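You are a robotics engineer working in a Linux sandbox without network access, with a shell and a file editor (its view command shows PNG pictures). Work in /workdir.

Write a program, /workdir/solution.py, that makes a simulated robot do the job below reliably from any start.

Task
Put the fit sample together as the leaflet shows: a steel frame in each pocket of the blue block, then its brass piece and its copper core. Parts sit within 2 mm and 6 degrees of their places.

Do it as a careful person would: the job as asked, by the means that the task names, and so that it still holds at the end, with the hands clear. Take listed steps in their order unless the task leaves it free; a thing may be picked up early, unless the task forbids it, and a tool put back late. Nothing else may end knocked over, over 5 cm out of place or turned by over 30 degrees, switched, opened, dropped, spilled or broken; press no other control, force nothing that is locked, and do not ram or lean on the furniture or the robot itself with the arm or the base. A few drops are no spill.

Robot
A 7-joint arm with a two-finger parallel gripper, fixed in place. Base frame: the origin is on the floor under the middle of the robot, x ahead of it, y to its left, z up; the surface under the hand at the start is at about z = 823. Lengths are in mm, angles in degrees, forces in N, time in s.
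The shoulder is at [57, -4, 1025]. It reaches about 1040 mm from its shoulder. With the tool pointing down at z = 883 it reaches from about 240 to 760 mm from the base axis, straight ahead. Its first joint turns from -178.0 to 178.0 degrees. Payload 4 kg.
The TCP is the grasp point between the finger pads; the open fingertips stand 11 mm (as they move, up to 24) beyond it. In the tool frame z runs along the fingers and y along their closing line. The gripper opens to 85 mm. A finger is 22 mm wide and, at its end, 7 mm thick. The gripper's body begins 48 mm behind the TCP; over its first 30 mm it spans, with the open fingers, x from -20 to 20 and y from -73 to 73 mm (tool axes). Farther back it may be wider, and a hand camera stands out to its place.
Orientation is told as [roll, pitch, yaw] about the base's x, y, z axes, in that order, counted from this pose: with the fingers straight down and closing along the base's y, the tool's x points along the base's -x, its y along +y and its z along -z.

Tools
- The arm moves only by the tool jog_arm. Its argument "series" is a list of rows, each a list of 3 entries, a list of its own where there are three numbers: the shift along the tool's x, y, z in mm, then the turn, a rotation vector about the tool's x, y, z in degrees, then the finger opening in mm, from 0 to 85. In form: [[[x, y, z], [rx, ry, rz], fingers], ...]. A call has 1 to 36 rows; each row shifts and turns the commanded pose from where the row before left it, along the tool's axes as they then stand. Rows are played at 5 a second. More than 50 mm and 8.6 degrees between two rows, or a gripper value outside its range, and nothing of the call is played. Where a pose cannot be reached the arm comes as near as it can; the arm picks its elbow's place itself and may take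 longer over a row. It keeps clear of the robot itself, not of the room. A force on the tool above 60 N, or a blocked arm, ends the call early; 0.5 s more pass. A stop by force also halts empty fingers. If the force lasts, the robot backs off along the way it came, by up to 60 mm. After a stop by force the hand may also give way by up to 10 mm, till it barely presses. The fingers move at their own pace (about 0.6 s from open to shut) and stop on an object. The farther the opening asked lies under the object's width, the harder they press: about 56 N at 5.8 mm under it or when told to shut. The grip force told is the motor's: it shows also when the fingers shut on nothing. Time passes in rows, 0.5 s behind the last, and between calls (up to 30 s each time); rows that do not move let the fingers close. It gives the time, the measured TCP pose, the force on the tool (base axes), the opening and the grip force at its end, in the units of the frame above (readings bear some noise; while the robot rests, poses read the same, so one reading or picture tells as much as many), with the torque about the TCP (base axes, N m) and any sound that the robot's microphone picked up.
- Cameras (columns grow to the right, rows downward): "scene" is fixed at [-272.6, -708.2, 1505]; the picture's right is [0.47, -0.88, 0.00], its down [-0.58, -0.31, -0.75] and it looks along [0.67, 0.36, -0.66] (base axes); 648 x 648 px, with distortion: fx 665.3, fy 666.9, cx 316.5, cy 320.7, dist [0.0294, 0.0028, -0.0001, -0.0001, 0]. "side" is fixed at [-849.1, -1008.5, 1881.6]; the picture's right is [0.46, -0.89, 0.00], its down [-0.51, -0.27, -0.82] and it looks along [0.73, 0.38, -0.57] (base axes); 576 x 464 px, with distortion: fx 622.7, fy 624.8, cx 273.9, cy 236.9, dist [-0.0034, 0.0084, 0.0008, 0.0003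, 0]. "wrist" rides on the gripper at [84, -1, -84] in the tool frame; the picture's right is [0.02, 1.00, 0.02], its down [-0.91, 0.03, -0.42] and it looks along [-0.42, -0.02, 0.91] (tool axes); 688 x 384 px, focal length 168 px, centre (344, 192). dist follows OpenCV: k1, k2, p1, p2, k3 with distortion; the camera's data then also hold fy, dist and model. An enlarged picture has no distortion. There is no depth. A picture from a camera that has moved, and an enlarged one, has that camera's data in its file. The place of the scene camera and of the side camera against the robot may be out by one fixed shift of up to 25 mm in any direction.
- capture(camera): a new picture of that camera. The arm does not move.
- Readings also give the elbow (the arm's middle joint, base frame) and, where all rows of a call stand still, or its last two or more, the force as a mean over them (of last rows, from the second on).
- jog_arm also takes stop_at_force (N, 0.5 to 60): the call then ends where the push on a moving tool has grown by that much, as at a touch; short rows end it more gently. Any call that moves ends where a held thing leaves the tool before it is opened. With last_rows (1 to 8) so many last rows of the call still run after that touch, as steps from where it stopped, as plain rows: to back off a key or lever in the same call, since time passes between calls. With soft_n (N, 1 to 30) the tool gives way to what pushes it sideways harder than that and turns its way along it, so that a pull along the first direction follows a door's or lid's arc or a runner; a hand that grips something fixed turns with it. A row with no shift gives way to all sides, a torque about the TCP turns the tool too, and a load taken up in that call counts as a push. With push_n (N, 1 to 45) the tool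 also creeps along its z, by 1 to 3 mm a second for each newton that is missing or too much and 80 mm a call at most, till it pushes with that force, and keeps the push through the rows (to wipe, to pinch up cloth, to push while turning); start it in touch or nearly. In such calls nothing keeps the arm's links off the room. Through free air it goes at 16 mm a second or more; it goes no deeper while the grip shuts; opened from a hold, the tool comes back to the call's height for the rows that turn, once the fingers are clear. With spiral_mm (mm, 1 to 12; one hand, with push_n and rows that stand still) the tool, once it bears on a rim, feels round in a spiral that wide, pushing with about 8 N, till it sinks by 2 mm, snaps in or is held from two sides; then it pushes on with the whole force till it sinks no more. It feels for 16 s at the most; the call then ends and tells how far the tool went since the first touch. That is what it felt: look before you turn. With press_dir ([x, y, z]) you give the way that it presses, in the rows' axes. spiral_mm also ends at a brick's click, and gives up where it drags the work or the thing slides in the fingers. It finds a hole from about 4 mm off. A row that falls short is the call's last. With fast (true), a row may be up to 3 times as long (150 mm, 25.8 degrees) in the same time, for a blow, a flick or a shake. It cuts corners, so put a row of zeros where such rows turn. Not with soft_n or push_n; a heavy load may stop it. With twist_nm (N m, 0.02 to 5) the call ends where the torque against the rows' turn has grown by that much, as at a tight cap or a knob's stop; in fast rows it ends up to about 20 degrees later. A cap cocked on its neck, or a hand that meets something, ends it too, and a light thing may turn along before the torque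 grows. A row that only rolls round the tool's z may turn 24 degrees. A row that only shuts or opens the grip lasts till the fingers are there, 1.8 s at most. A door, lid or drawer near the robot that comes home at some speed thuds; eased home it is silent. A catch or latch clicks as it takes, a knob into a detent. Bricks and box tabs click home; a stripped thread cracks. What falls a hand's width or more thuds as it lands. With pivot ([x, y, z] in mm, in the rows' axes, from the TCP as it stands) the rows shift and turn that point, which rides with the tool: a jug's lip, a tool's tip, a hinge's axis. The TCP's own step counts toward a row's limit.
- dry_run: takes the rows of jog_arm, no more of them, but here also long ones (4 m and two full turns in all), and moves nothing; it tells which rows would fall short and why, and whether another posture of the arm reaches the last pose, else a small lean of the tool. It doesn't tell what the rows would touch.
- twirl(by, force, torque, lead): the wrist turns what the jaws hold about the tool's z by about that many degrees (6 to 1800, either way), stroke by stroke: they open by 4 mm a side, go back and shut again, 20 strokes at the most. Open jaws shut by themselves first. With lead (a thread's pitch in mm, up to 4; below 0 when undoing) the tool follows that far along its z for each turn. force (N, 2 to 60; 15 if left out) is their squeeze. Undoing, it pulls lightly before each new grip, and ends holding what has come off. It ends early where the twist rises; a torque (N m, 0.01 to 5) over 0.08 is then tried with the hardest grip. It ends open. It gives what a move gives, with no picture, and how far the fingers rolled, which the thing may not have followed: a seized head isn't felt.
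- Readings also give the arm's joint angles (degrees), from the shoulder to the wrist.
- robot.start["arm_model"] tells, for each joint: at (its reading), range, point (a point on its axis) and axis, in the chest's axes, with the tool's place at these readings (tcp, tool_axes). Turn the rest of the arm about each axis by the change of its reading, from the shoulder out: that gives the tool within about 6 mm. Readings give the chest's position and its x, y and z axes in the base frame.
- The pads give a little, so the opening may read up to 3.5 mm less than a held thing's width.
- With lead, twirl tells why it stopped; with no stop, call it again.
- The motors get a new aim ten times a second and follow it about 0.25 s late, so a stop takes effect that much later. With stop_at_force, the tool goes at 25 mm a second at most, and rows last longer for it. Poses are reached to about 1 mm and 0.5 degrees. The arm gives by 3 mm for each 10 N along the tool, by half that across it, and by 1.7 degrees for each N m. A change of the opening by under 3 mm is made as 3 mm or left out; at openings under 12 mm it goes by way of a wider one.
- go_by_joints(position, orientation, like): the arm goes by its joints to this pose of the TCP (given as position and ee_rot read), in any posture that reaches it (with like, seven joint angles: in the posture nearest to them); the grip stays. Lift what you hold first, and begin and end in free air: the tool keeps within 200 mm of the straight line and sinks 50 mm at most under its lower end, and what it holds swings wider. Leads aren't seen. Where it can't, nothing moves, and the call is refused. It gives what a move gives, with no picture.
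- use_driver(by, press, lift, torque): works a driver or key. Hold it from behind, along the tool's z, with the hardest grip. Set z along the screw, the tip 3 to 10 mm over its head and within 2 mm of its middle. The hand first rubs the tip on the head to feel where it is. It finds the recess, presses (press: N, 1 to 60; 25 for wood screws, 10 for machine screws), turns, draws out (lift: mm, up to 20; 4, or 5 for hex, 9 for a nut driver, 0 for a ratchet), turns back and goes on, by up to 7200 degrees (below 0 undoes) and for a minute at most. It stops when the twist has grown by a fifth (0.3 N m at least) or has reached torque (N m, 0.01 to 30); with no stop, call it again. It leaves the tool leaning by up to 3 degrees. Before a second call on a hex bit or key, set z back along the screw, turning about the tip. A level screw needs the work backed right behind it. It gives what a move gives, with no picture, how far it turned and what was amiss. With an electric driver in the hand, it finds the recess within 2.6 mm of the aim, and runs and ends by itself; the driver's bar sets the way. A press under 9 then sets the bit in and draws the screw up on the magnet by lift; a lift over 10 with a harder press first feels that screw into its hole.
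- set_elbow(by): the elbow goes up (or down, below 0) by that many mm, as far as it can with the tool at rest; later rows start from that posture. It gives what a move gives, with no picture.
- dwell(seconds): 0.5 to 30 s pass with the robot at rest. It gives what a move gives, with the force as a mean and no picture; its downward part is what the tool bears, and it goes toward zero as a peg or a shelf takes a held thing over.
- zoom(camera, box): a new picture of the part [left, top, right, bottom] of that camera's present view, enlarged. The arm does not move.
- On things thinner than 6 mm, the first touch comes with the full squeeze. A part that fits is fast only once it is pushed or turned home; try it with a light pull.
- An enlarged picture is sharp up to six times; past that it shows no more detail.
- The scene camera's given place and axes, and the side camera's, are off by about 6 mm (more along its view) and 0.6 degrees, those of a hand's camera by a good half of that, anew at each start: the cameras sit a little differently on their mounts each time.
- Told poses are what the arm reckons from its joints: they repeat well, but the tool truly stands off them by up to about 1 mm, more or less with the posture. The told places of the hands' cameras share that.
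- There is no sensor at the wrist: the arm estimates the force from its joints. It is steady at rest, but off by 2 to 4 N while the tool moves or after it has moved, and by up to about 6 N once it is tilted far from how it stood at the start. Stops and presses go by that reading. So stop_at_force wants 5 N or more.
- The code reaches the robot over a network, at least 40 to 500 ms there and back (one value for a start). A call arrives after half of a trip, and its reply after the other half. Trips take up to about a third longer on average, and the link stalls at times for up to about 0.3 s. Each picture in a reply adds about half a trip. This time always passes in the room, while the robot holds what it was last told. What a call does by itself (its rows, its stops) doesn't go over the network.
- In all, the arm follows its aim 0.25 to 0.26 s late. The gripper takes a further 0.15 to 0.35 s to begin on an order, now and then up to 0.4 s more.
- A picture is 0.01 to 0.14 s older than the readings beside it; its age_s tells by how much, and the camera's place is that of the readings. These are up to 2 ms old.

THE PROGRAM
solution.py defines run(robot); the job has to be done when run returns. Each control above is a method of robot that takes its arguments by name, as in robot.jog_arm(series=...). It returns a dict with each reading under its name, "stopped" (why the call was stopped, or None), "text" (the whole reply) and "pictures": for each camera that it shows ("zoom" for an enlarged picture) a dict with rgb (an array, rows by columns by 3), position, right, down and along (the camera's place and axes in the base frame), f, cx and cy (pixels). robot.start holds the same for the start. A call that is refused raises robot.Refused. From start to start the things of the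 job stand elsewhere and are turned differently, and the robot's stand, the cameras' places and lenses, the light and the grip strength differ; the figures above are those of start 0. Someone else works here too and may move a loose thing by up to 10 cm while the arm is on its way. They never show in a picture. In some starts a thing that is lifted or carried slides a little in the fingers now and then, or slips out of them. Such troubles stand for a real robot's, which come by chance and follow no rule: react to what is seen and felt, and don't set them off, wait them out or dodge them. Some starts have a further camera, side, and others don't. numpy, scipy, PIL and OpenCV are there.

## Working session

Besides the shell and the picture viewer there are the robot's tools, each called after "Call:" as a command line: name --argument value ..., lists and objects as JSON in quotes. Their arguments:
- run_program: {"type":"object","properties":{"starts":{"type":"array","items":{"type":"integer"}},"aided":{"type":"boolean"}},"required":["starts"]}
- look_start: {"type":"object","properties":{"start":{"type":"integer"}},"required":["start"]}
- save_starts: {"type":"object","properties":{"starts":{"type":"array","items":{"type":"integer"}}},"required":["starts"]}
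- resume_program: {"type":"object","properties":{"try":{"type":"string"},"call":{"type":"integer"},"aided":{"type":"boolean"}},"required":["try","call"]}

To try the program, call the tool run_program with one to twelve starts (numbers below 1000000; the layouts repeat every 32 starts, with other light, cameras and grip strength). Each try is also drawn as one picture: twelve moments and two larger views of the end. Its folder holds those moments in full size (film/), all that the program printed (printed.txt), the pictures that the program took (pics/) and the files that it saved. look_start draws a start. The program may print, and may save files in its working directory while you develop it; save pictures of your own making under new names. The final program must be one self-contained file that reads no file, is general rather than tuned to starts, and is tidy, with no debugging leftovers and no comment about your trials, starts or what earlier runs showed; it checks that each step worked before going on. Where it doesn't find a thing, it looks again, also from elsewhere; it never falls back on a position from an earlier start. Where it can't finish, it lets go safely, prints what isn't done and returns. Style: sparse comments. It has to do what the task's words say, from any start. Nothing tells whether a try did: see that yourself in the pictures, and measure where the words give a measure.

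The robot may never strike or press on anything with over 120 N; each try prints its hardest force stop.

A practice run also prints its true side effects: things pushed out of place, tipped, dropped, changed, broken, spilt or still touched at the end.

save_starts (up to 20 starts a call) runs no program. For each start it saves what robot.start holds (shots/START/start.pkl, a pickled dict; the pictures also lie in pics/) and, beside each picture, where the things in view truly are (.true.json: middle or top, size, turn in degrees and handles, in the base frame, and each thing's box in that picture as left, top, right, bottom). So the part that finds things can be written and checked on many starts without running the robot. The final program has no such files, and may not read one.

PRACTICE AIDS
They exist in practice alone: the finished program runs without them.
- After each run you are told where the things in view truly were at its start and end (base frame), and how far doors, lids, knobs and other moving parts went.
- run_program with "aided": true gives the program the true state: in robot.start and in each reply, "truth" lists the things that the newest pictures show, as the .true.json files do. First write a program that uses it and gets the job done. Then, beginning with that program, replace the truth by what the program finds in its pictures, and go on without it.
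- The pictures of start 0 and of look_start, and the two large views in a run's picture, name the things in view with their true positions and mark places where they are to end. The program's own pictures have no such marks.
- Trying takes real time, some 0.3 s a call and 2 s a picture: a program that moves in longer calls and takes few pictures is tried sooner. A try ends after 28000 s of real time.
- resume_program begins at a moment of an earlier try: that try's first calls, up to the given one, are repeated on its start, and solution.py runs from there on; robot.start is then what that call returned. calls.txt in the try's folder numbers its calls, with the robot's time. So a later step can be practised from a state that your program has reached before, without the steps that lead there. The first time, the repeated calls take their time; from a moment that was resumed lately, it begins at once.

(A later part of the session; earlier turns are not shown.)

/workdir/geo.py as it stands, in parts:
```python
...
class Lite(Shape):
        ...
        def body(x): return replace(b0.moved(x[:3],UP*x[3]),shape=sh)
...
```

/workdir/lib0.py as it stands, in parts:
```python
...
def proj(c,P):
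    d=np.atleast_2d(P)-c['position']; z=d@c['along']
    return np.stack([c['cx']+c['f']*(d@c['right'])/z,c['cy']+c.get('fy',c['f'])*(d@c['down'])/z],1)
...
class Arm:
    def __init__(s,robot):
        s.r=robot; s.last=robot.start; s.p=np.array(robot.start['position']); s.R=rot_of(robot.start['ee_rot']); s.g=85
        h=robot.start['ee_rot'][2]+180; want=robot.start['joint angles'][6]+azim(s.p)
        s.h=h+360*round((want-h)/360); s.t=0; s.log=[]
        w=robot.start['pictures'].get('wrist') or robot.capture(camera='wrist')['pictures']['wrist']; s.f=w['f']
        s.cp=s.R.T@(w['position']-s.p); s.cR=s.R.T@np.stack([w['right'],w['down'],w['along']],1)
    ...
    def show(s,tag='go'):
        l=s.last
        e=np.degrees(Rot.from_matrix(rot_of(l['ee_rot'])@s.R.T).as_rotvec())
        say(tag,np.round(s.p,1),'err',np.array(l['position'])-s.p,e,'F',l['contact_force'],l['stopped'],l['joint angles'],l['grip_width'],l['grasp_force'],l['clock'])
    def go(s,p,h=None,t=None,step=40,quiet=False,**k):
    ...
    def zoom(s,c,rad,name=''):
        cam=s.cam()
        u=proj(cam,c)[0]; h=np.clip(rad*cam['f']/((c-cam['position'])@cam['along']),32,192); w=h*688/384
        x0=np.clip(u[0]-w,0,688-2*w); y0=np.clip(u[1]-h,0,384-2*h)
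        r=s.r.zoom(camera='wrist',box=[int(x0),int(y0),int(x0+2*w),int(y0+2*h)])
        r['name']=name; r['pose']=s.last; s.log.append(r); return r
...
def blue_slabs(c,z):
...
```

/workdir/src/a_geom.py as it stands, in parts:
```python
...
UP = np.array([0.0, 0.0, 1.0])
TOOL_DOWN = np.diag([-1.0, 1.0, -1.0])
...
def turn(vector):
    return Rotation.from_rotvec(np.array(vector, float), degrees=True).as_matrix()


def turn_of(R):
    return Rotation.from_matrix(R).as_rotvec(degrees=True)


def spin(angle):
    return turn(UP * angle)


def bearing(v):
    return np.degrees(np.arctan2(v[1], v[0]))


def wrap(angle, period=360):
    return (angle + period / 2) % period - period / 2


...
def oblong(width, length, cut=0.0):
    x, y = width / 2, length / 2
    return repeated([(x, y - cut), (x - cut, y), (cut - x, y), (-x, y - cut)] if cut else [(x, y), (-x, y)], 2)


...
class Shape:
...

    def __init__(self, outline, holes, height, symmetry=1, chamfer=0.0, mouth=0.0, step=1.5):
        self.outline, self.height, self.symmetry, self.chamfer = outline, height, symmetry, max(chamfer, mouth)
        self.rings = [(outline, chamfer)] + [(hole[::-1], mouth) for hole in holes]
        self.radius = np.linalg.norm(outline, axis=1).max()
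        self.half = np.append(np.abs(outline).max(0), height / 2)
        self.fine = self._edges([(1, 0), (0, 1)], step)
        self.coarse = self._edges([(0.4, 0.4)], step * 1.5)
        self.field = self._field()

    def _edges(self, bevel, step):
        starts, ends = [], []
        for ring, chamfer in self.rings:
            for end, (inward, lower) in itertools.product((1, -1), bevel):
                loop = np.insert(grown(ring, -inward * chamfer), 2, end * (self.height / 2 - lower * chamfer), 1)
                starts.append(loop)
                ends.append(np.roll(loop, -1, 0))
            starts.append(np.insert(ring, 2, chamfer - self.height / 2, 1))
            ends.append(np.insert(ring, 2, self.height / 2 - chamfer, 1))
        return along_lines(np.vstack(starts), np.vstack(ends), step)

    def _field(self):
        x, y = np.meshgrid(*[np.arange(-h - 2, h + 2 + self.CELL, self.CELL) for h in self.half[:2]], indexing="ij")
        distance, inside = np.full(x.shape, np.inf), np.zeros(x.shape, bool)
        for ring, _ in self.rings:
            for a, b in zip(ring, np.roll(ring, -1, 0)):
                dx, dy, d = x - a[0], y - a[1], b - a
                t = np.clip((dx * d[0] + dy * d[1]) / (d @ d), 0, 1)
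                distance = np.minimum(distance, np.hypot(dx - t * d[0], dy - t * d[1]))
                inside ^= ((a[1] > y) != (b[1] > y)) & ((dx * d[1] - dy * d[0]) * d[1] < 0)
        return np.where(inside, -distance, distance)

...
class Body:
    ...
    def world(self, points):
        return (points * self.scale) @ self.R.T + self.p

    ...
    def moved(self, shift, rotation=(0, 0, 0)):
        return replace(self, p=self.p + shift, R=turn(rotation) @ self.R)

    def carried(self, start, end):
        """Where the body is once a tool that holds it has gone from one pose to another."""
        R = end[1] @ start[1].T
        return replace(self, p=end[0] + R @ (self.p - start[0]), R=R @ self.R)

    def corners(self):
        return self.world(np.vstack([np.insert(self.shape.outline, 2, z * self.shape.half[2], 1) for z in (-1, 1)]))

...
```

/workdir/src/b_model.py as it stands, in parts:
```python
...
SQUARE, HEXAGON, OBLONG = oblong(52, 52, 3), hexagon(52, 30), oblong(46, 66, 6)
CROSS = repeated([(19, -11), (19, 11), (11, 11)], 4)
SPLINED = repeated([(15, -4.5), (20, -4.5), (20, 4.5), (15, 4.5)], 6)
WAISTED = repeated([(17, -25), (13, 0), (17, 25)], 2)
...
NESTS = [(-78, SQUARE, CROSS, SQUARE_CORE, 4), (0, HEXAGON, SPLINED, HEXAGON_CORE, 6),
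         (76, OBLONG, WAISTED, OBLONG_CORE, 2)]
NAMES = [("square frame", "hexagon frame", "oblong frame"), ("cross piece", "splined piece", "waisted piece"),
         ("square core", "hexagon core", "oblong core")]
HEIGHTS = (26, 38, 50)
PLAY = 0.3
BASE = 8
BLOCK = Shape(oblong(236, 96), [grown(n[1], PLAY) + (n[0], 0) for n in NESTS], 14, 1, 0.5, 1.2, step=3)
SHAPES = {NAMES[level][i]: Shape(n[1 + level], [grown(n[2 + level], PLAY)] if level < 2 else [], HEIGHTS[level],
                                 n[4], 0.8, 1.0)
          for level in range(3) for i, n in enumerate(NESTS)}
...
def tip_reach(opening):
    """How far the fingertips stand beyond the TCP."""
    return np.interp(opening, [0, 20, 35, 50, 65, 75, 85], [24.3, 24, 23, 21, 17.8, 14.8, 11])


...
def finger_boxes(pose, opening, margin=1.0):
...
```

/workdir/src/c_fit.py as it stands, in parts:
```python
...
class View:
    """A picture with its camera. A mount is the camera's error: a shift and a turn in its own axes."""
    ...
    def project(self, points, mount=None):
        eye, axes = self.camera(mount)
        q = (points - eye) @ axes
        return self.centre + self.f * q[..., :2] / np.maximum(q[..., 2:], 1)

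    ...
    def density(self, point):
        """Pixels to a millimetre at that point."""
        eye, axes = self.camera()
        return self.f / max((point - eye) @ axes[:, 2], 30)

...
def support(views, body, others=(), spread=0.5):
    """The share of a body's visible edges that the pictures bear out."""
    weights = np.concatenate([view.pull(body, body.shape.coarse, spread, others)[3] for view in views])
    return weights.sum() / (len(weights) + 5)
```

View /workdir/my/a.png

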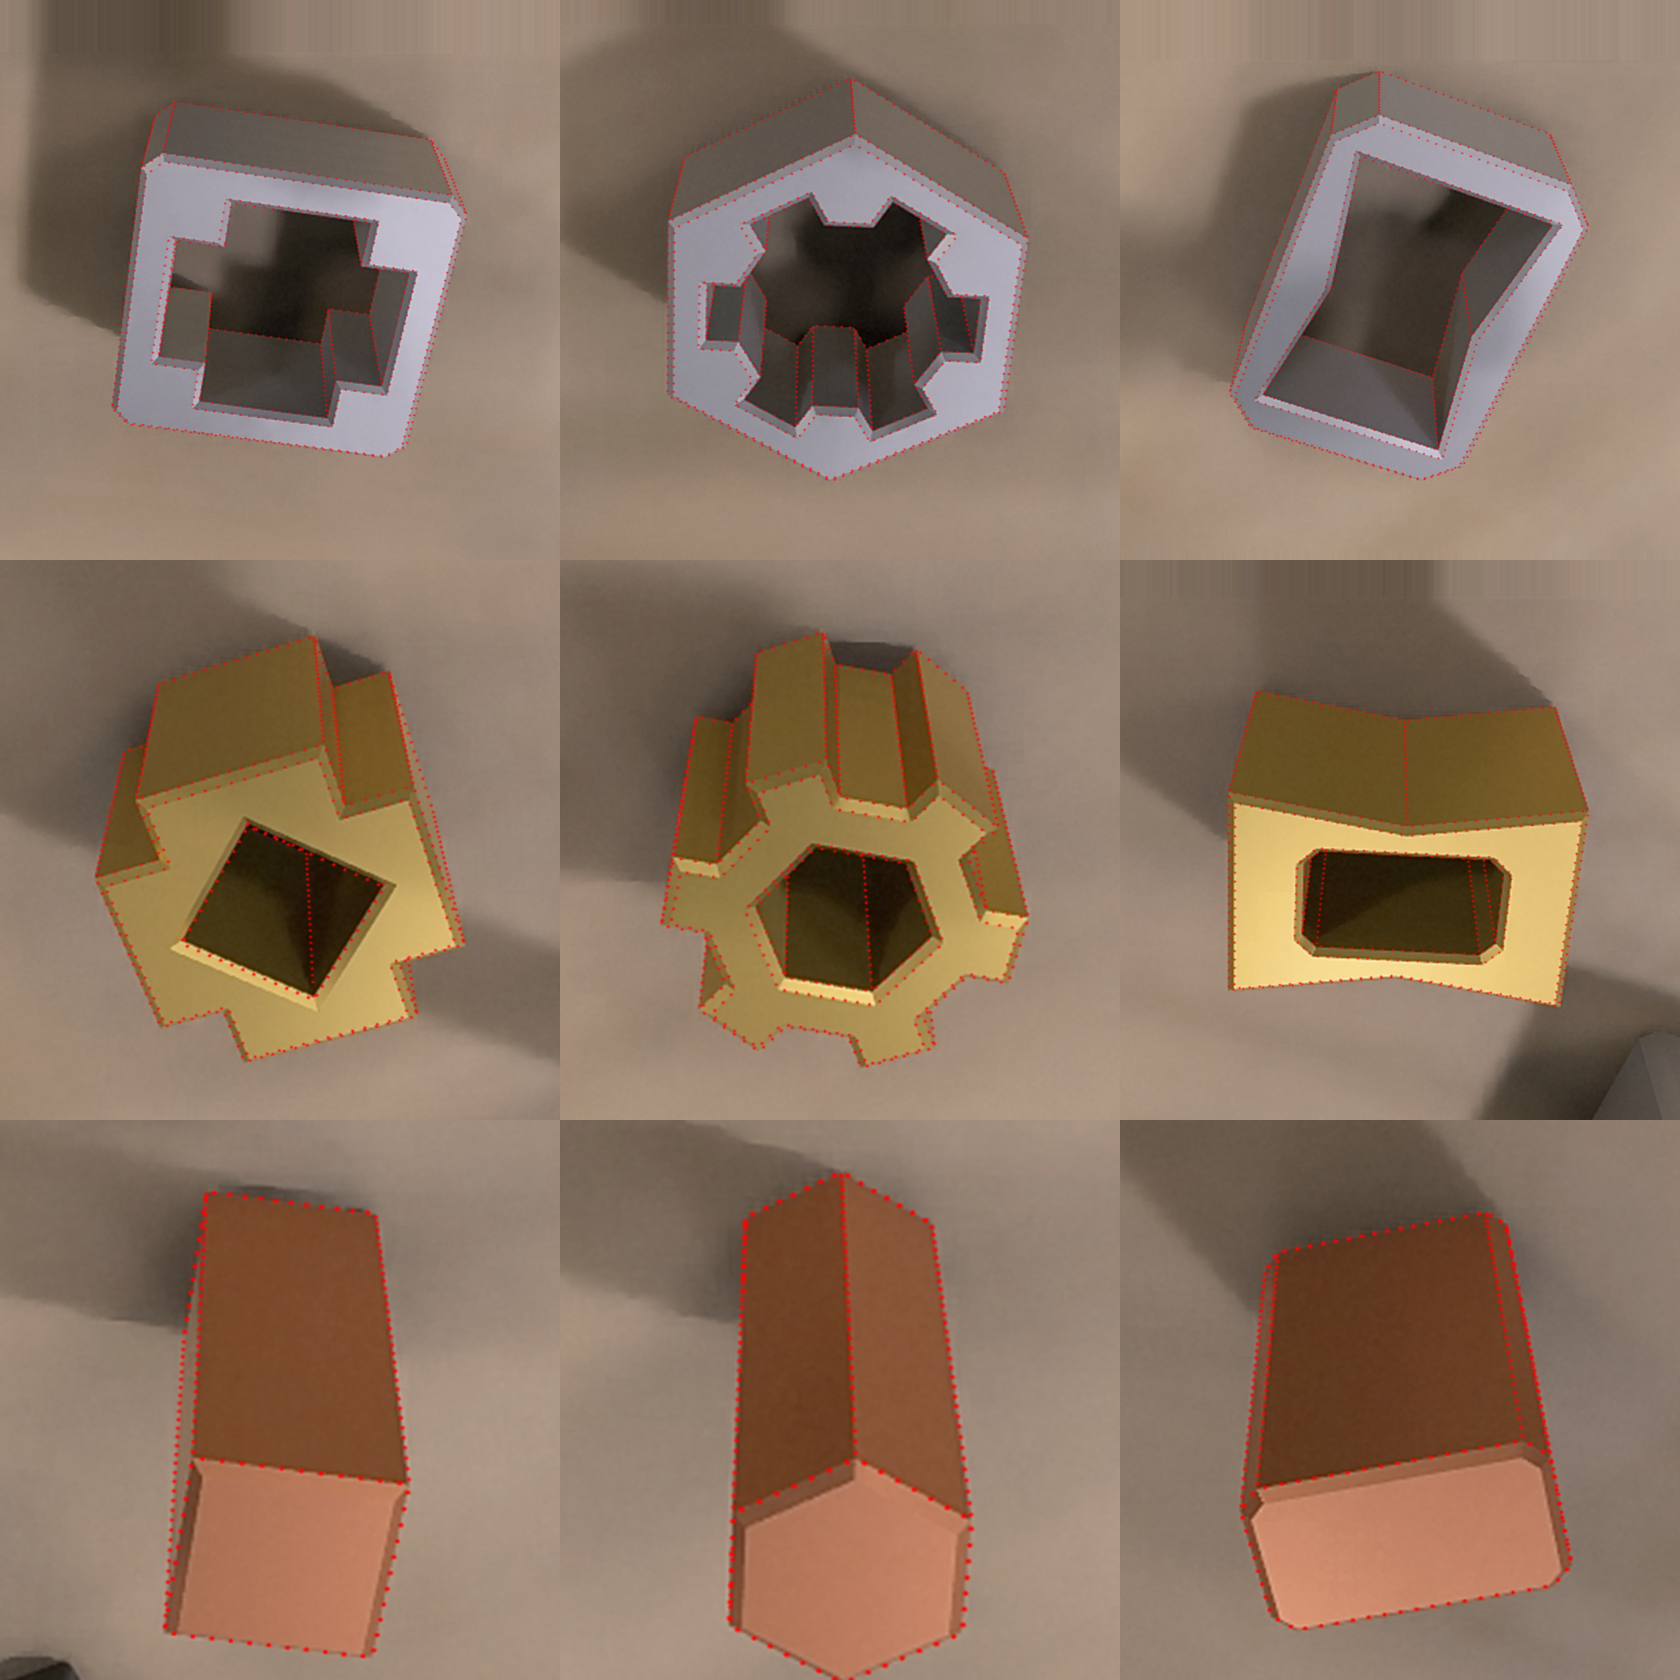

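```bash
cd /workdir; python3 - <<'E'
s=open('src/a_geom.py').read()
s=s.replace('''symmetry=1, chamfer=0.0, mouth=0.0, step=1.5):
        self.outline, self.height, self.symmetry, self.chamfer = outline, height, symmetry, max(chamfer, mouth)
        self.rings = [(outline, chamfer)] + [(hole[::-1], mouth) for hole in holes]''','''symmetry=1, chamfer=1.0, step=1.5):
        self.outline, self.height, self.symmetry, self.chamfer = outline, height, symmetry, chamfer
        self.rings = [outline] + [hole[::-1] for hole in holes]''')
s=s.replace('''        starts, ends = [], []
        for ring, chamfer in self.rings:''','''        starts, ends, chamfer = [], [], self.chamfer
        for ring in self.rings:''').replace("for ring, _ in self.rings","for ring in self.rings")
open('src/a_geom.py','w').write(s)
s=open('src/b_model.py').read()
s=s.replace("(15, -4.5), (20, -4.5), (20, 4.5), (15, 4.5)","(15.25, -4.5), (20, -4.5), (20, 4.5), (15.25, 4.5)").replace("(-78,","(-76,").replace("(76, OBLONG","(74, OBLONG").replace("PLAY = 0.3","PLAY = 0.22").replace("BASE = 8\n","POCKET, BLOCK_TOP = 14, 24\n")
s=s.replace("oblong(236, 96)","oblong(230, 94)").replace("14, 1, 0.5, 1.2, step=3","15, step=3").replace("n[4], 0.8, 1.0)","n[4])").replace("[], 20)","[], 20, chamfer=0)")
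open('src/b_model.py','w').write(s)
E
cat > src/f_arm.py <<'E'
# ---------------------------------------------------------------- the arm

def pose_of(reading):
    return np.array(reading["position"], float), Rotation.from_euler("xyz", reading["ee_rot"], True).as_matrix() @ TOOL_DOWN


def attitude(heading, tilt=0.0):
    """Tool axes with the hand camera toward the heading and the fingers swung that way by the tilt."""
    return spin(heading + 180) @ turn((0, tilt, 0)) @ TOOL_DOWN


def heading_of(R):
    return bearing(R[:, 1]) + 90


def raised(pose, by):
    return pose[0] + UP * by, pose[1]


class Arm:
    def __init__(self, robot):
        self.robot, self.reading = robot, robot.start
        self.aim, self.opening = self.pose, min(85.0, robot.start["grip_width"])
        self.mount = np.zeros(6)
        picture = robot.start["pictures"]["wrist"]
        p, R = self.pose
        self.lens = dict(picture, position=R.T @ (picture["position"] - p),
                         **{k: R.T @ picture[k] for k in ("right", "down", "along")})
        model = robot.start["arm_model"]
        joints = np.array(model["point"] + [model["tcp"]]) @ robot.start["chest axes"] + robot.start["chest position"]
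        self.shoulder = np.append(joints[0, :2], joints[1, 2])
        self.links = np.linalg.norm(np.diff(joints[[1, 3, 5, 7]], axis=0), axis=1)

    @property
    def pose(self):
        return pose_of(self.reading)

    @property
    def width(self):
        return self.reading["grip_width"]

    def azimuth(self, p):
        return bearing(p - self.shoulder)

    def posture(self, pose):
        """Joint angles for a pose with the elbow straight up; None where it is out of reach."""
        p, R = pose
        upper, fore, hand = self.links
        wrist = p - hand * R[:, 2] - self.shoulder
        d = np.linalg.norm(wrist)
        if not upper - fore < d < upper + fore:
            return None
        lift = np.degrees(np.arccos(wrist[2] / d) - np.arccos((upper ** 2 + d ** 2 - fore ** 2) / (2 * upper * d)))
        elbow = np.degrees(np.arccos((d ** 2 - upper ** 2 - fore ** 2) / (2 * upper * fore)))
        forearm = spin(bearing(wrist)) @ turn((0, lift + elbow, 0))
        roll, bend, twist = Rotation.from_matrix(forearm.T @ R @ spin(180)).as_euler("ZYZ", True)
        if abs(roll) > 100:
            roll, bend, twist = wrap(roll + 180), -bend, wrap(twist + 180)
        return np.array([bearing(wrist), lift, 0, elbow, -roll, bend, -twist])

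    def reaches(self, pose):
        q = self.posture(pose)
        return q is not None and q[1] > 7 and 19 < q[3] < 139 and abs(q[5]) < 110 and abs(self.twist(pose)) < 140

    def twist(self, pose):
        return wrap(heading_of(pose[1]) - self.azimuth(pose[0]))

    def path(self, start, end, step=40, twist=None):
        """Poses on a straight line, the wrist rolling the way round that keeps it off its stops."""
        twist = self.twist(start) if twist is None else twist + wrap(self.twist(start) - twist)
        sweep = self.twist(end) - twist + wrap(self.azimuth(end[0]) - self.azimuth(start[0]))
        rest = turn_of((spin(sweep) @ start[1]).T @ end[1])
        n = int(max(np.linalg.norm(end[0] - start[0]) / step, (abs(sweep) + np.linalg.norm(rest)) / 8.3)) + 1
        return [(start[0] + t * (end[0] - start[0]), spin(t * sweep) @ start[1] @ turn(t * rest))
                for t in np.arange(1, n + 1) / n]

    def route(self, goals, step=40):
        poses = self.path(self.aim, goals[0], step, self.reading["joint angles"][6])
        for start, end in zip(goals, goals[1:]):
            poses += self.path(start, end, step)
        return poses

    def rows(self, poses):
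        return [[(a[1].T @ (b[0] - a[0])).tolist(), turn_of(a[1].T @ b[1]).tolist(), float(self.opening)]
                for a, b in zip([self.aim] + poses, poses)]

    def follow(self, poses, **options):
        """Plays the poses; false where the call was stopped or fell short."""
        for i in range(0, len(poses), 36):
            piece = poses[i:i + 36]
            self.reading = self.robot.jog_arm(series=self.rows(piece), **options)
            self.aim = piece[-1]
            shift, angle = self.error(self.aim)
            trace("jog", len(piece), options, self.aim[0], self.pose[0] - self.aim[0], round(angle, 2), self.reading)
            if self.reading["stopped"] or shift > 6 or angle > 3:
                self.aim = self.pose
                return False
        if shift > 1.5 or angle > 0.7 or "push_n" in options or "soft_n" in options:
            self.aim = self.pose
        return True

    def error(self, goal):
        p, R = self.pose
        return np.linalg.norm(goal[0] - p), np.linalg.norm(turn_of(goal[1] @ R.T))

    def move(self, *goals, step=40, **options):
        return self.follow(self.route(goals, step), **options)

    def settle(self, goal, tries=3):
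        """Steers by the measured pose until the tool stands at the goal."""
        for _ in range(tries):
            p, R = self.pose
            if np.linalg.norm((goal[0] - p) * (1, 1, 0.4)) < 0.4 and self.error(goal)[1] < 0.4:
                break
            self.aim = p, R
            self.move(raised(goal, 1.5), goal)

    def grip(self, opening):
        self.opening = np.clip(opening, 0, 85)
        self.follow([self.aim] * 2)

    def camera(self):
        p, R = self.pose
        return dict(self.lens, position=p + R @ self.lens["position"],
                    **{k: R @ self.lens[k] for k in ("right", "down", "along")})

    def look(self, points=None, margin=8.0, box=None):
        """An enlarged picture from the hand camera that takes in the points."""
        whole = View(self.camera(), self.mount)
        if box is None:
            pixels, spare = whole.project(points), margin * whole.density(points.mean(0))
            box = np.clip([pixels.min(0) - spare, pixels.max(0) + spare], 0, whole.size)
        size = whole.size * np.clip((np.subtract(box[1], box[0]) / whole.size).max(), 1 / 6, 1)
        corner = np.clip(np.mean(box, 0) - size / 2, 0, whole.size - size)
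        reply = self.robot.zoom(camera="wrist", box=[int(v) for v in (*corner, *(corner + size))])
        keep(reply, self)
        return View(reply["pictures"]["zoom"], self.mount, finger_boxes(self.pose, self.width))


E
cat > src/e_debug.py <<'E'
import pickle as _pickle
_LOG = []
_TRACE = []
np.set_printoptions(precision=2, suppress=True, linewidth=200, legacy="1.25")


def trace(*a):
    def short(x):
        if isinstance(x, dict) and "joint angles" in x:
            known = ("stopped", "text", "clock", "position", "ee_rot", "contact_force", "ft_torque", "grip_width", "grasp_force", "joint angles", "elbow", "chest position", "chest axes", "pictures", "truth", "joints allow a turn about the tool's z of")
            return f"t{x['clock']} F{x['contact_force']} T{x['ft_torque']} w{x['grip_width']} g{x['grasp_force']} q{[round(q) for q in x['joint angles']]} {x['stopped'] or ''} { {k: v for k, v in x.items() if k not in known} or ''}"
        return "%.2f" % x if isinstance(x, float) else str(x)
    _TRACE.append(" ".join(map(short, a)))


def keep(reply, arm):
    _LOG.append(dict(reply, name=str(len(_LOG)), pose=arm.reading, mount=arm.mount.copy()))
    trace("picture", len(_LOG) - 1)


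_MARKS = []


def mark(tag, *bodies):
    names = {id(s): n for n, s in dict(SHAPES, block=BLOCK).items()}
    _MARKS.append((len(_LOG) - 1, tag, [(names[id(b.shape)], b.p, b.R, b.scale) for b in bodies if b is not None]))


def dump():
    _pickle.dump(_LOG, open("log.pkl", "wb"))
    _pickle.dump(_MARKS, open("marks.pkl", "wb"))
    open("trace.txt", "w").write("\n".join(_TRACE) + "\n")


E
cat > exp1.py <<'E'
def refine(views, body, others=(), sig=(3,3,1,0,0,5), spreads=(3,2,1.5,1,.7,.5,.4,.3,.2,.2)):
    x=fit(lambda x:[(v,body.moved(x[:3],x[3:]),others) for v in views],sig,spreads)
    return body.moved(x[:3],x[3:]),x
def run(robot):
    try: work(robot)
    finally: dump()
def work(robot):
    arm=Arm(robot); T={t['name']:t for t in robot.start['truth']}
    z0=T['square frame']['foot_top_z'][0]; k0=T['square core']['size'][2]/50; s0=T['oblong frame']['size'][1]/66
    o=blue_slabs(robot.start['pictures']['scene'],z0+22*k0)[0]; B=np.array([*o[1],z0+20.]); az=arm.azimuth(B); W=[]
    for rel,t,off,hh in [(0,0,0,200),(-110,0,60,170),(0,35,-40,170),(110,0,60,170),(0,-8,100,100)]:
        R=attitude(az+rel,t); p=B+attitude(az+rel)[:,0]*off-R@arm.lens['position']; p[2]=z0+hh
        arm.move((p,R)); W.append(arm.look(B[None],100))
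    o=blue_slabs(_LOG[0]['pictures']['zoom'],z0+22*k0)[0]
    b0=Body(BLOCK,np.array([*o[1],z0+16*k0]),spin(o[4]+180),np.array([s0,s0,k0]))
    def scene(x):
        arm.mount[:]=x[6:]
        b=replace(b0.moved(x[:3],UP*x[3]),scale=b0.scale+[x[4],x[4],x[5]])
        return [(v,b,()) for v in W]
    x=fit(scene,[20,20,20,5,.1,.1,5,5,5,.5,.5,.5],[5,5,4,3,3,2,2,1.2,1.2,.7,.7,.4,.4,.25,.25,.2,.2]); block=scene(x)[0][1]
    trace('block',block.p,block.scale,s0,k0,arm.mount,(block.top-z0)/k0)
    S=block.scale; floor=block.top-14*S[2]; placed={}
    for level in range(3):
      for i in range(3):
        n=NAMES[level][i]; sh=SHAPES[n]; trace('=====',n)
        face=[[90,60,90],[90,60,90],[45,90,0]][level][i]
        goal=Body(sh,np.append(block.world(np.array([NESTS[i][0],0,0]))[:2],floor+sh.height*S[2]/2),block.R,S)
        depth=[15,22,25][level]*S[2]
        def grasp(b):
            d=spin(face)[:2,0]; w=2*(sh.outline@d).max()*S[0]; per=360/sh.symmetry
            a=arm.azimuth(b.p); h=a+wrap(bearing(b.R[:,0])+face+90-a,per if b is not goal else 180)
            return (np.append(b.p[:2],b.top-depth+tip_reach(w)),attitude(h)),w
        for k in range(3):
            t=T[n]; b=Body(sh,np.array(t['centre']),spin(t['yaw']),S); g,w=grasp(b); arm.opening=min(85,w+16)
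            arm.move((np.append(arm.aim[0][:2],z0+130),arm.aim[1]),(np.append(g[0][:2],z0+130),g[1]),raised(g,depth+10))
            v=arm.look(b.corners()); T.update({t['name']:t for t in _LOG[-1]['truth']})
            if T[n]['centre']==t['centre']: break
        b,x=refine([v],b); trace('part',x,support([v],b)); mark('part',b); g,w=grasp(b)
        arm.settle(raised(g,depth+5)); arm.move(raised(arm.aim,-depth-5),step=10); arm.grip(w-9); trace('width',w,arm.width)
        v=arm.look(b.corners()); b,x=refine([v],b); trace('gripped',x,support([v],b)); mark('gripped',b); at=arm.pose
        gg,_=grasp(goal); 
        goal=min((goal.moved(0,UP*360/sh.symmetry*j) for j in range(sh.symmetry)),key=lambda q:np.linalg.norm(turn_of(q.R@b.carried(at,gg).R.T)))
        def tool_for(goal):
            R=goal.R@b.R.T; return goal.p+R@(at[0]-b.p),R@at[1]
        seat=block if level==0 else placed[NAMES[level-1][i]]; dip=seat.top-floor
        hover=raised(tool_for(goal),dip+5)
        arm.move(raised(at,90),raised(hover,at[0][2]+90-hover[0][2]),hover,step=25)
        b=b.carried(at,arm.pose); at=arm.pose
        v=arm.look(np.vstack([b.corners(),goal.corners()]),15)
        b,x=refine([v],b,sig=(1,1,1,1,2,1)); trace('held',x,support([v],b))
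        rest=[q for q in (block,*placed.values(),b) if q is not seat]
        s2,x=refine([v],seat,rest,sig=(1,1,.3,0,0,.5),spreads=(1,.7,.5,.4,.3,.2,.2)); trace('seat',x,support([v],s2,rest)); mark('hover',b,s2)
        goal=goal.moved(x[:3]); hover=raised(tool_for(goal),dip+3)
        arm.settle(hover); trace('settled',arm.pose[0]-hover[0],turn_of(arm.pose[1]@hover[1].T))
        go=min(dip+3,hover[0][2]-tip_reach(w)-seat.top-1.5)
        ok=arm.move(raised(arm.aim,-go),step=2,stop_at_force=12); trace('inserted',ok,go,hover[0][2]-arm.pose[0][2])
        if not ok:
            arm.follow([arm.aim]*5,push_n=10,spiral_mm=3)
        arm.grip(w+10); arm.move(raised(arm.aim,40))
        v=arm.look(goal.corners(),15); rest=[block,*placed.values()]
        placed[n],x=refine([v],goal,rest,sig=(.3,.3,3,0,0,1)); trace('placed',x,support([v],placed[n],rest),[t for t in _LOG[-1]['truth'] if t['name']==n]); mark('placed',placed[n],*rest)
E
(cat src/*.py; sed -n '/^def rays/,/^SH=/p' lib0.py; cat exp1.py) > solution.py
```

```text
(no output)
```

Call:
run_program --starts '[15]' --aided true

```text
start 15: the program ran to its end; ended at 201 s after 158 calls; force stops 0; side effects: none; picture: runs/009_start15/film.png
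truly, at the start (base frame, mm): square frame middle [347.0, -7.0, 693.0], turned -101.0 degrees; cross piece middle [686.0, -313.0, 698.0], turned -9.0 degrees; square core middle [533.0, -283.0, 704.0], turned 95.0 degrees; hexagon frame middle [694.0, -120.0, 693.0], turned 136.0 degrees; splined piece middle [419.0, -266.0, 698.0], turned -139.0 degrees; hexagon core middle [619.0, -344.0, 704.0], turned 146.0 degrees; oblong frame middle [359.0, -454.0, 693.0], turned -168.0 degrees; waisted piece middle [417.0, 64.0, 698.0], turned -174.0 degrees; oblong core middle [703.0, 158.0, 704.0], turned 26.0 degrees
truly, at the end (base frame, mm):
```

```bash
cd /workdir; f=runs/009_start15/trace.txt; grep -v -e ^jog -e ^pict $f | cut -c1-190; grep -e stop_at -e spiral $f | cut -c1-330
```

```text
block [ 511.58 -110.36  695.73] [0.95 0.95 0.89] 0.94 0.90 [-1.02  2.84 -2.25 -0.18  0.   -0.07] 23.80
===== square frame
part [ 0.68 -0.5  -0.41  0.    0.    0.42] 0.86
width 49.21 49.30
gripped [-0.24  0.32  0.25  0.    0.   -0.06] 0.82
held [ 0.28  0.04 -0.21  0.02  0.03  0.04] 0.72
seat [0.16 0.15 0.08 0.   0.   0.04] 0.74
settled [-0.61  0.57  0.04] [-0.1  -0.05 -0.16]
inserted True 11.04 11.16
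placed [-0.05 -0.06 -0.05  0.    0.    0.08] 0.77 [{'name': 'square frame', 'centre': [522.0, -39.0, 702.0], 'size': [49.0, 49.0, 24.0], 'yaw': -8.0, 'tilt': 0, 'foot_top_z': [690.0, 714.0]}
===== hexagon frame
part [-0.19  0.56 -0.33  0.    0.    0.33] 0.82
width 49.21 49.30
gripped [ 0.26  0.13  0.32  0.    0.   -0.06] 0.80
held [ 0.14  0.4  -0.14  0.08 -0.01 -0.06] 0.72
seat [0.15 0.59 0.17 0.   0.   0.07] 0.89
settled [-0.32  0.33  0.49] [ 0.11 -0.29  0.44]
inserted True 10.99 10.61
placed [ 0.08 -0.34  0.14  0.    0.   -0.03] 0.81 [{'name': 'hexagon frame', 'centre': [511.0, -110.0, 702.0], 'size': [49.0, 57.0, 24.0], 'yaw': -158.0, 'tilt': 0, 'foot_top_z': [690.0, 714
===== oblong frame
part [ 0.33 -0.23 -0.07  0.    0.   -0.33] 0.81
width 62.45 62.40
gripped [-0.34  0.2  -0.22  0.    0.   -0.12] 0.75
held [-0.23 -0.25 -0.07 -0.18  0.07  0.05] 0.76
seat [-0.04 -0.34  0.01  0.    0.    0.16] 0.75
settled [-19.31 -33.55  63.53] [ 0.03  0.19 14.64]
inserted True 11.71 -51.23
placed [-0.11 -0.23 -8.76  0.    0.    0.23] 0.44 [{'name': 'oblong frame', 'centre': [484.0, -300.0, 693.0], 'size': [43.0, 62.0, 24.0], 'yaw': -86.0, 'tilt': 180, 'foot_top_z': [681.0, 704
===== cross piece
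part [-0.38  0.13  0.42  0.    0.    0.06] 0.83
width 35.96 35.50
gripped [ 0.47 -0.43  0.07  0.    0.    0.02] 0.79
held [-0.38 -0.37 -0.13  0.03  0.03  0.02] 0.77
seat [ 0.07 -0.23  0.14  0.    0.    0.01] 0.72
settled [-0.08 -0.3  -0.05] [-0.17  0.06  0.03]
inserted True 16.14 16.15
placed [0.04 0.07 0.21 0.   0.   0.1 ] 0.82 [{'name': 'cross piece', 'centre': [522.0, -39.0, 707.0], 'size': [36.0, 36.0, 35.0], 'yaw': 82.0, 'tilt': 0, 'foot_top_z': [690.0, 724.0]}]
===== splined piece
part [ 0.4  -0.02  0.28  0.    0.    0.38] 0.78
width 37.85 37.60
gripped [-0.64 -0.59  0.04  0.    0.    0.01] 0.78
held [-0.6   0.11  0.18  0.01  0.16 -0.12] 0.79
seat [-0.65 -0.02  0.02  0.    0.    0.01] 0.68
settled [ 0.09 -0.17  0.03] [ 0.12 -0.18  0.2 ]
inserted True 15.63 16.07
placed [ 0.64 -0.22  0.17  0.    0.   -0.14] 0.85 [{'name': 'splined piece', 'centre': [512.0, -111.0, 707.0], 'size': [38.0, 37.0, 35.0], 'yaw': -38.0, 'tilt': 0, 'foot_top_z': [690.0, 724.
===== waisted piece
part [-0.26  0.49  0.59  0.    0.    0.16] 0.75
width 47.31 47.20
gripped [ 0.21 -0.28 -0.33  0.    0.   -0.13] 0.71
held [ 0.05 -0.37  0.19 -0.14 -0.1  -0.13] 0.63
seat [ 0.3   0.17  0.04  0.    0.   -0.06] 0.51
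settled [-16.99  45.    64.7 ] [-0.05 -0.18 19.24]
inserted True 16.18 -49.60
placed [ 0.11  0.33  8.41  0.    0.   -0.3 ] 0.11 [{'name': 'waisted piece', 'centre': [412.0, -154.0, 704.0], 'size': [32.0, 47.0, 35.0], 'yaw': 174.0, 'tilt': 90, 'foot_top_z': [681.0, 728
===== square core
part [-0.25 -0.17  0.58  0.    0.    0.33] 0.87
width 16.06 16.00
gripped [ 0.22 -0.55 -0.1   0.    0.   -0.39] 0.75
held [-0.28 -0.18  0.34  0.16 -0.24  0.17] 0.75
seat [-0.06 -0.27  0.02  0.    0.   -0.05] 0.64
settled [-0.29  0.21 -0.13] [-0.29  0.05 -0.05]
inserted True 23.72 24.33
placed [0.07 0.   0.96 0.   0.   0.66] 0.80 []
===== hexagon core
part [ 0.41 -0.71  0.31  0.    0.    0.07] 0.90
width 16.09 16.00
gripped [0.77 0.02 0.28 0.   0.   0.03] 0.88
held [-0.1   0.01 -0.49 -0.23 -0.17  0.04] 0.83
seat [ 0.9   0.41 -0.02  0.    0.    0.05] 0.59
settled [ 45.06 -99.06  43.03] [-0.18  0.   29.37]
inserted True 23.62 -19.03
placed [ 0.02 -0.03 -3.81  0.    0.    0.03] 0.23 []
===== oblong core
part [ 0.09 -0.03 -0.    0.    0.    0.03] 0.03
width 15.14 6.10
gripped [ 0.48 -1.56 -0.39  0.    0.    0.55] 0.11
held [-0.01 -0.02 -0.04 -0.    0.02 -0.  ] 0.04
seat [0. 0. 0. 0. 0. 0.] 0.00
settled [-52.69 104.34  34.51] [  0.01  -0.21 -18.89]
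inserted True 45.33 11.49
placed [0. 0. 0. 0. 0. 0.] 0.00 []
jog 6 {'stop_at_force': 12} [521.51 -38.87 725.02] [-0.31 -0.23 -0.12] 0.19 t38.6 F[0.2, 1.7, 0.3] T[-0.21, -0.07, 0.02] w49.3 g56.2 q[25, 56, 48, 105, 122, -47, -45]  
jog 6 {'stop_at_force': 12} [ 511.42 -110.03  725.02] [-0.02 -0.07  0.38] 0.46 t58.9 F[0.8, 2.5, -1.9] T[-0.28, 0.03, -0.06] w49.3 g57.2 q[16, 57, 49, 104, 122, -48, -65]  
jog 6 {'stop_at_force': 12} [ 482.8  -213.6   785.79] [-0.3  -0.1  -0.59] 0.00 t78.8 F[0.5, 0.6, -0.8] T[-0.03, 0.11, 0.02] w62.4 g60.7 q[14, 91, 107, 102, 92, -107, -176]  
jog 9 {'stop_at_force': 12} [521.68 -39.5  737.51] [ 0.02 -0.   -0.01] 0.18 t99.2 F[0.1, 1.1, -0.9] T[-0.04, 0.06, 0.01] w35.5 g59.7 q[38, 87, 93, 105, 94, -92, -31]  
jog 8 {'stop_at_force': 12} [ 511.51 -110.13  737.54] [ 0.29 -0.07 -0.44] 0.29 t121.5 F[1.1, 0.6, -0.2] T[0.04, 0.14, -0.05] w37.6 g68.7 q[29, 85, 91, 105, 95, -90, -52]  
jog 9 {'stop_at_force': 12} [ 485.4  -133.8   791.92] [-1.4   1.4   1.08] 0.41 t140.8 F[0.5, 1.0, -2.1] T[-0.09, 0.11, 0.01] w47.2 g59.5 q[25, 92, 110, 107, 94, -110, -175]  
jog 12 {'stop_at_force': 12} [521.79 -39.31 749.71] [-0.19  0.21 -0.61] 0.30 t160.0 F[0.7, 2.3, 0.0] T[-0.22, 0.0, -0.05] w16.0 g50.9 q[38, 84, 92, 104, 96, -91, -77]  
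jog 12 {'stop_at_force': 12} [ 557.7  -208.4   792.58] [-0.4   0.7  -0.38] 0.51 t178.6 F[-0.5, 1.1, 0.0] T[-0.09, -0.05, 0.1] w16.0 g59.7 q[14, 84, 99, 87, 95, -99, -175]  
jog 23 {'stop_at_force': 12} [ 658.5  -394.3   824.57] [ 0.2   0.3  -0.67] 0.14 t198.8 F[-1.1, 0.4, 0.0] T[0.13, -0.19, -0.17] w6.1 g0.1 q[-24, 81, 98, 20, 86, -101, -168]  
```

```bash
cd /workdir; f=runs/009_start15/trace.txt; grep -E '^jog ([0-9][0-9]|[4-9]) \{\}' $f | sed -E 's/\{\} (\[[^]]*\]).* t([0-9.]+) .*(q\[.*)/\1 t\2 \3/' | head -24; cat runs/009_start15/calls.txt | sed -n '20,26p' | tr '\n' ' '
```

```text
jog 20 [ 442.94 -109.5   881.  ] t4.6 q[-42, 29, -36, 109, 22, 49, -21]  
jog 14 [ 531.4  -114.56  851.  ] t8.1 q[-16, 36, -2, 94, 2, 50, -113]  
jog 18 [ 464.56 -115.65  851.  ] t12.8 q[28, 35, 63, 144, 58, -39, -60]  
jog 18 [ 521.84 -150.92  851.  ] t17.1 q[12, 44, 51, 96, 141, -59, -34]  
jog 15 [ 528.67 -133.88  781.  ] t20.8 q[18, 65, 69, 90, 122, -76, -136]  
jog 9 [347.    -7.   735.69] t23.7 q[42, 58, 67, 138, 98, -52, -105]  
jog 19 [521.64 -38.99 737.77] t33.8 q[25, 55, 48, 104, 125, -47, -46]  
jog 16 [ 694.   -120.    735.69] t44.9 q[12, 76, 65, 59, 115, -77, -153]  
jog 15 [ 511.41 -110.25  737.71] t54.0 q[17, 56, 50, 104, 124, -50, -67]  
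jog 14 [ 359.   -454.    732.93] t64.9 q[-28, 65, 56, 87, 121, -61, -70]  
jog 21 [ 501.89 -179.84  735.89] t74.0 q[14, 85, 103, 101, 97, -102, -175]  {'out of reach, approached as far as the arm can': 'row 17 (row 17: joint 7 at its end (1 is at the shoulder); short by 19.0 mm and 7.0 degrees)'}
jog 12 [ 686.   -313.    747.81] t84.3 q[-10, 86, 90, 38, 92, -93, -142]  
jog 20 [521.24 -39.64 755.38] t94.7 q[38, 85, 94, 105, 96, -92, -31]  
jog 19 [ 419.   -266.    747.56] t106.2 q[8, 87, 96, 108, 95, -94, -128]  
jog 20 [ 511.61 -110.01  755.33] t117.2 q[29, 83, 92, 105, 97, -90, -52]  
jog 9 [417.    64.   746.29] t126.4 q[58, 89, 99, 124, 96, -97, -108]  
jog 20 [ 502.   -179.28  745.54] t136.0 q[22, 95, 117, 107, 92, -117, -175]  {'out of reach, approached as far as the arm can': 'row 15 (row 15: joint 6, 7 at its end (1 is at the shoulder); short by 9.0 mm and 4.0 degrees)'}
jog 4 [ 502.39 -178.8   743.4 ] t136.9 q[22, 95, 117, 106, 92, -117, -176]  {'out of reach, approached as far as the arm can': 'row 1 (row 1: joint 6, 7 at its end (1 is at the shoulder); short by 26.0 mm and 6.0 degrees)'}
jog 4 [ 502.39 -178.8   743.4 ] t137.7 q[22, 95, 117, 106, 92, -117, -176]  {'out of reach, approached as far as the arm can': 'row 1 (row 1: joint 6, 7 at its end (1 is at the shoulder); short by 26.0 mm and 6.0 degrees)'}
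jog 4 [ 502.39 -178.8   743.4 ] t138.5 q[22, 95, 117, 106, 92, -117, -176]  {'out of reach, approached as far as the arm can': 'row 1 (row 1: joint 6, 7 at its end (1 is at the shoulder); short by 26.0 mm and 6.0 degrees)'}
jog 8 [ 534.   -283.    760.34] t145.3 q[5, 86, 94, 85, 94, -94, -140]  
jog 16 [521.47 -39.29 775.75] t154.9 q[38, 82, 94, 104, 99, -92, -76]  
jog 12 [ 619.   -344.    760.34] t165.4 q[-7, 85, 91, 56, 94, -94, -151]  
jog 17 [ 511.64 -109.58  774.7 ] t173.1 q[12, 85, 104, 84, 94, -105, -175]  {'out of reach, approached as far as the arm can': 'row 11 (row 11: joint 7 at its end (1 is at the shoulder); short by 21.0 mm and 6.0 degrees)'}
20 33.8 s zoom 21 34.9 s jog_arm 22 35.9 s jog_arm 23 36.9 s jog_arm 24 38.6 s jog_arm 25 40.0 s jog_arm 26 41.0 s jog_arm 
```

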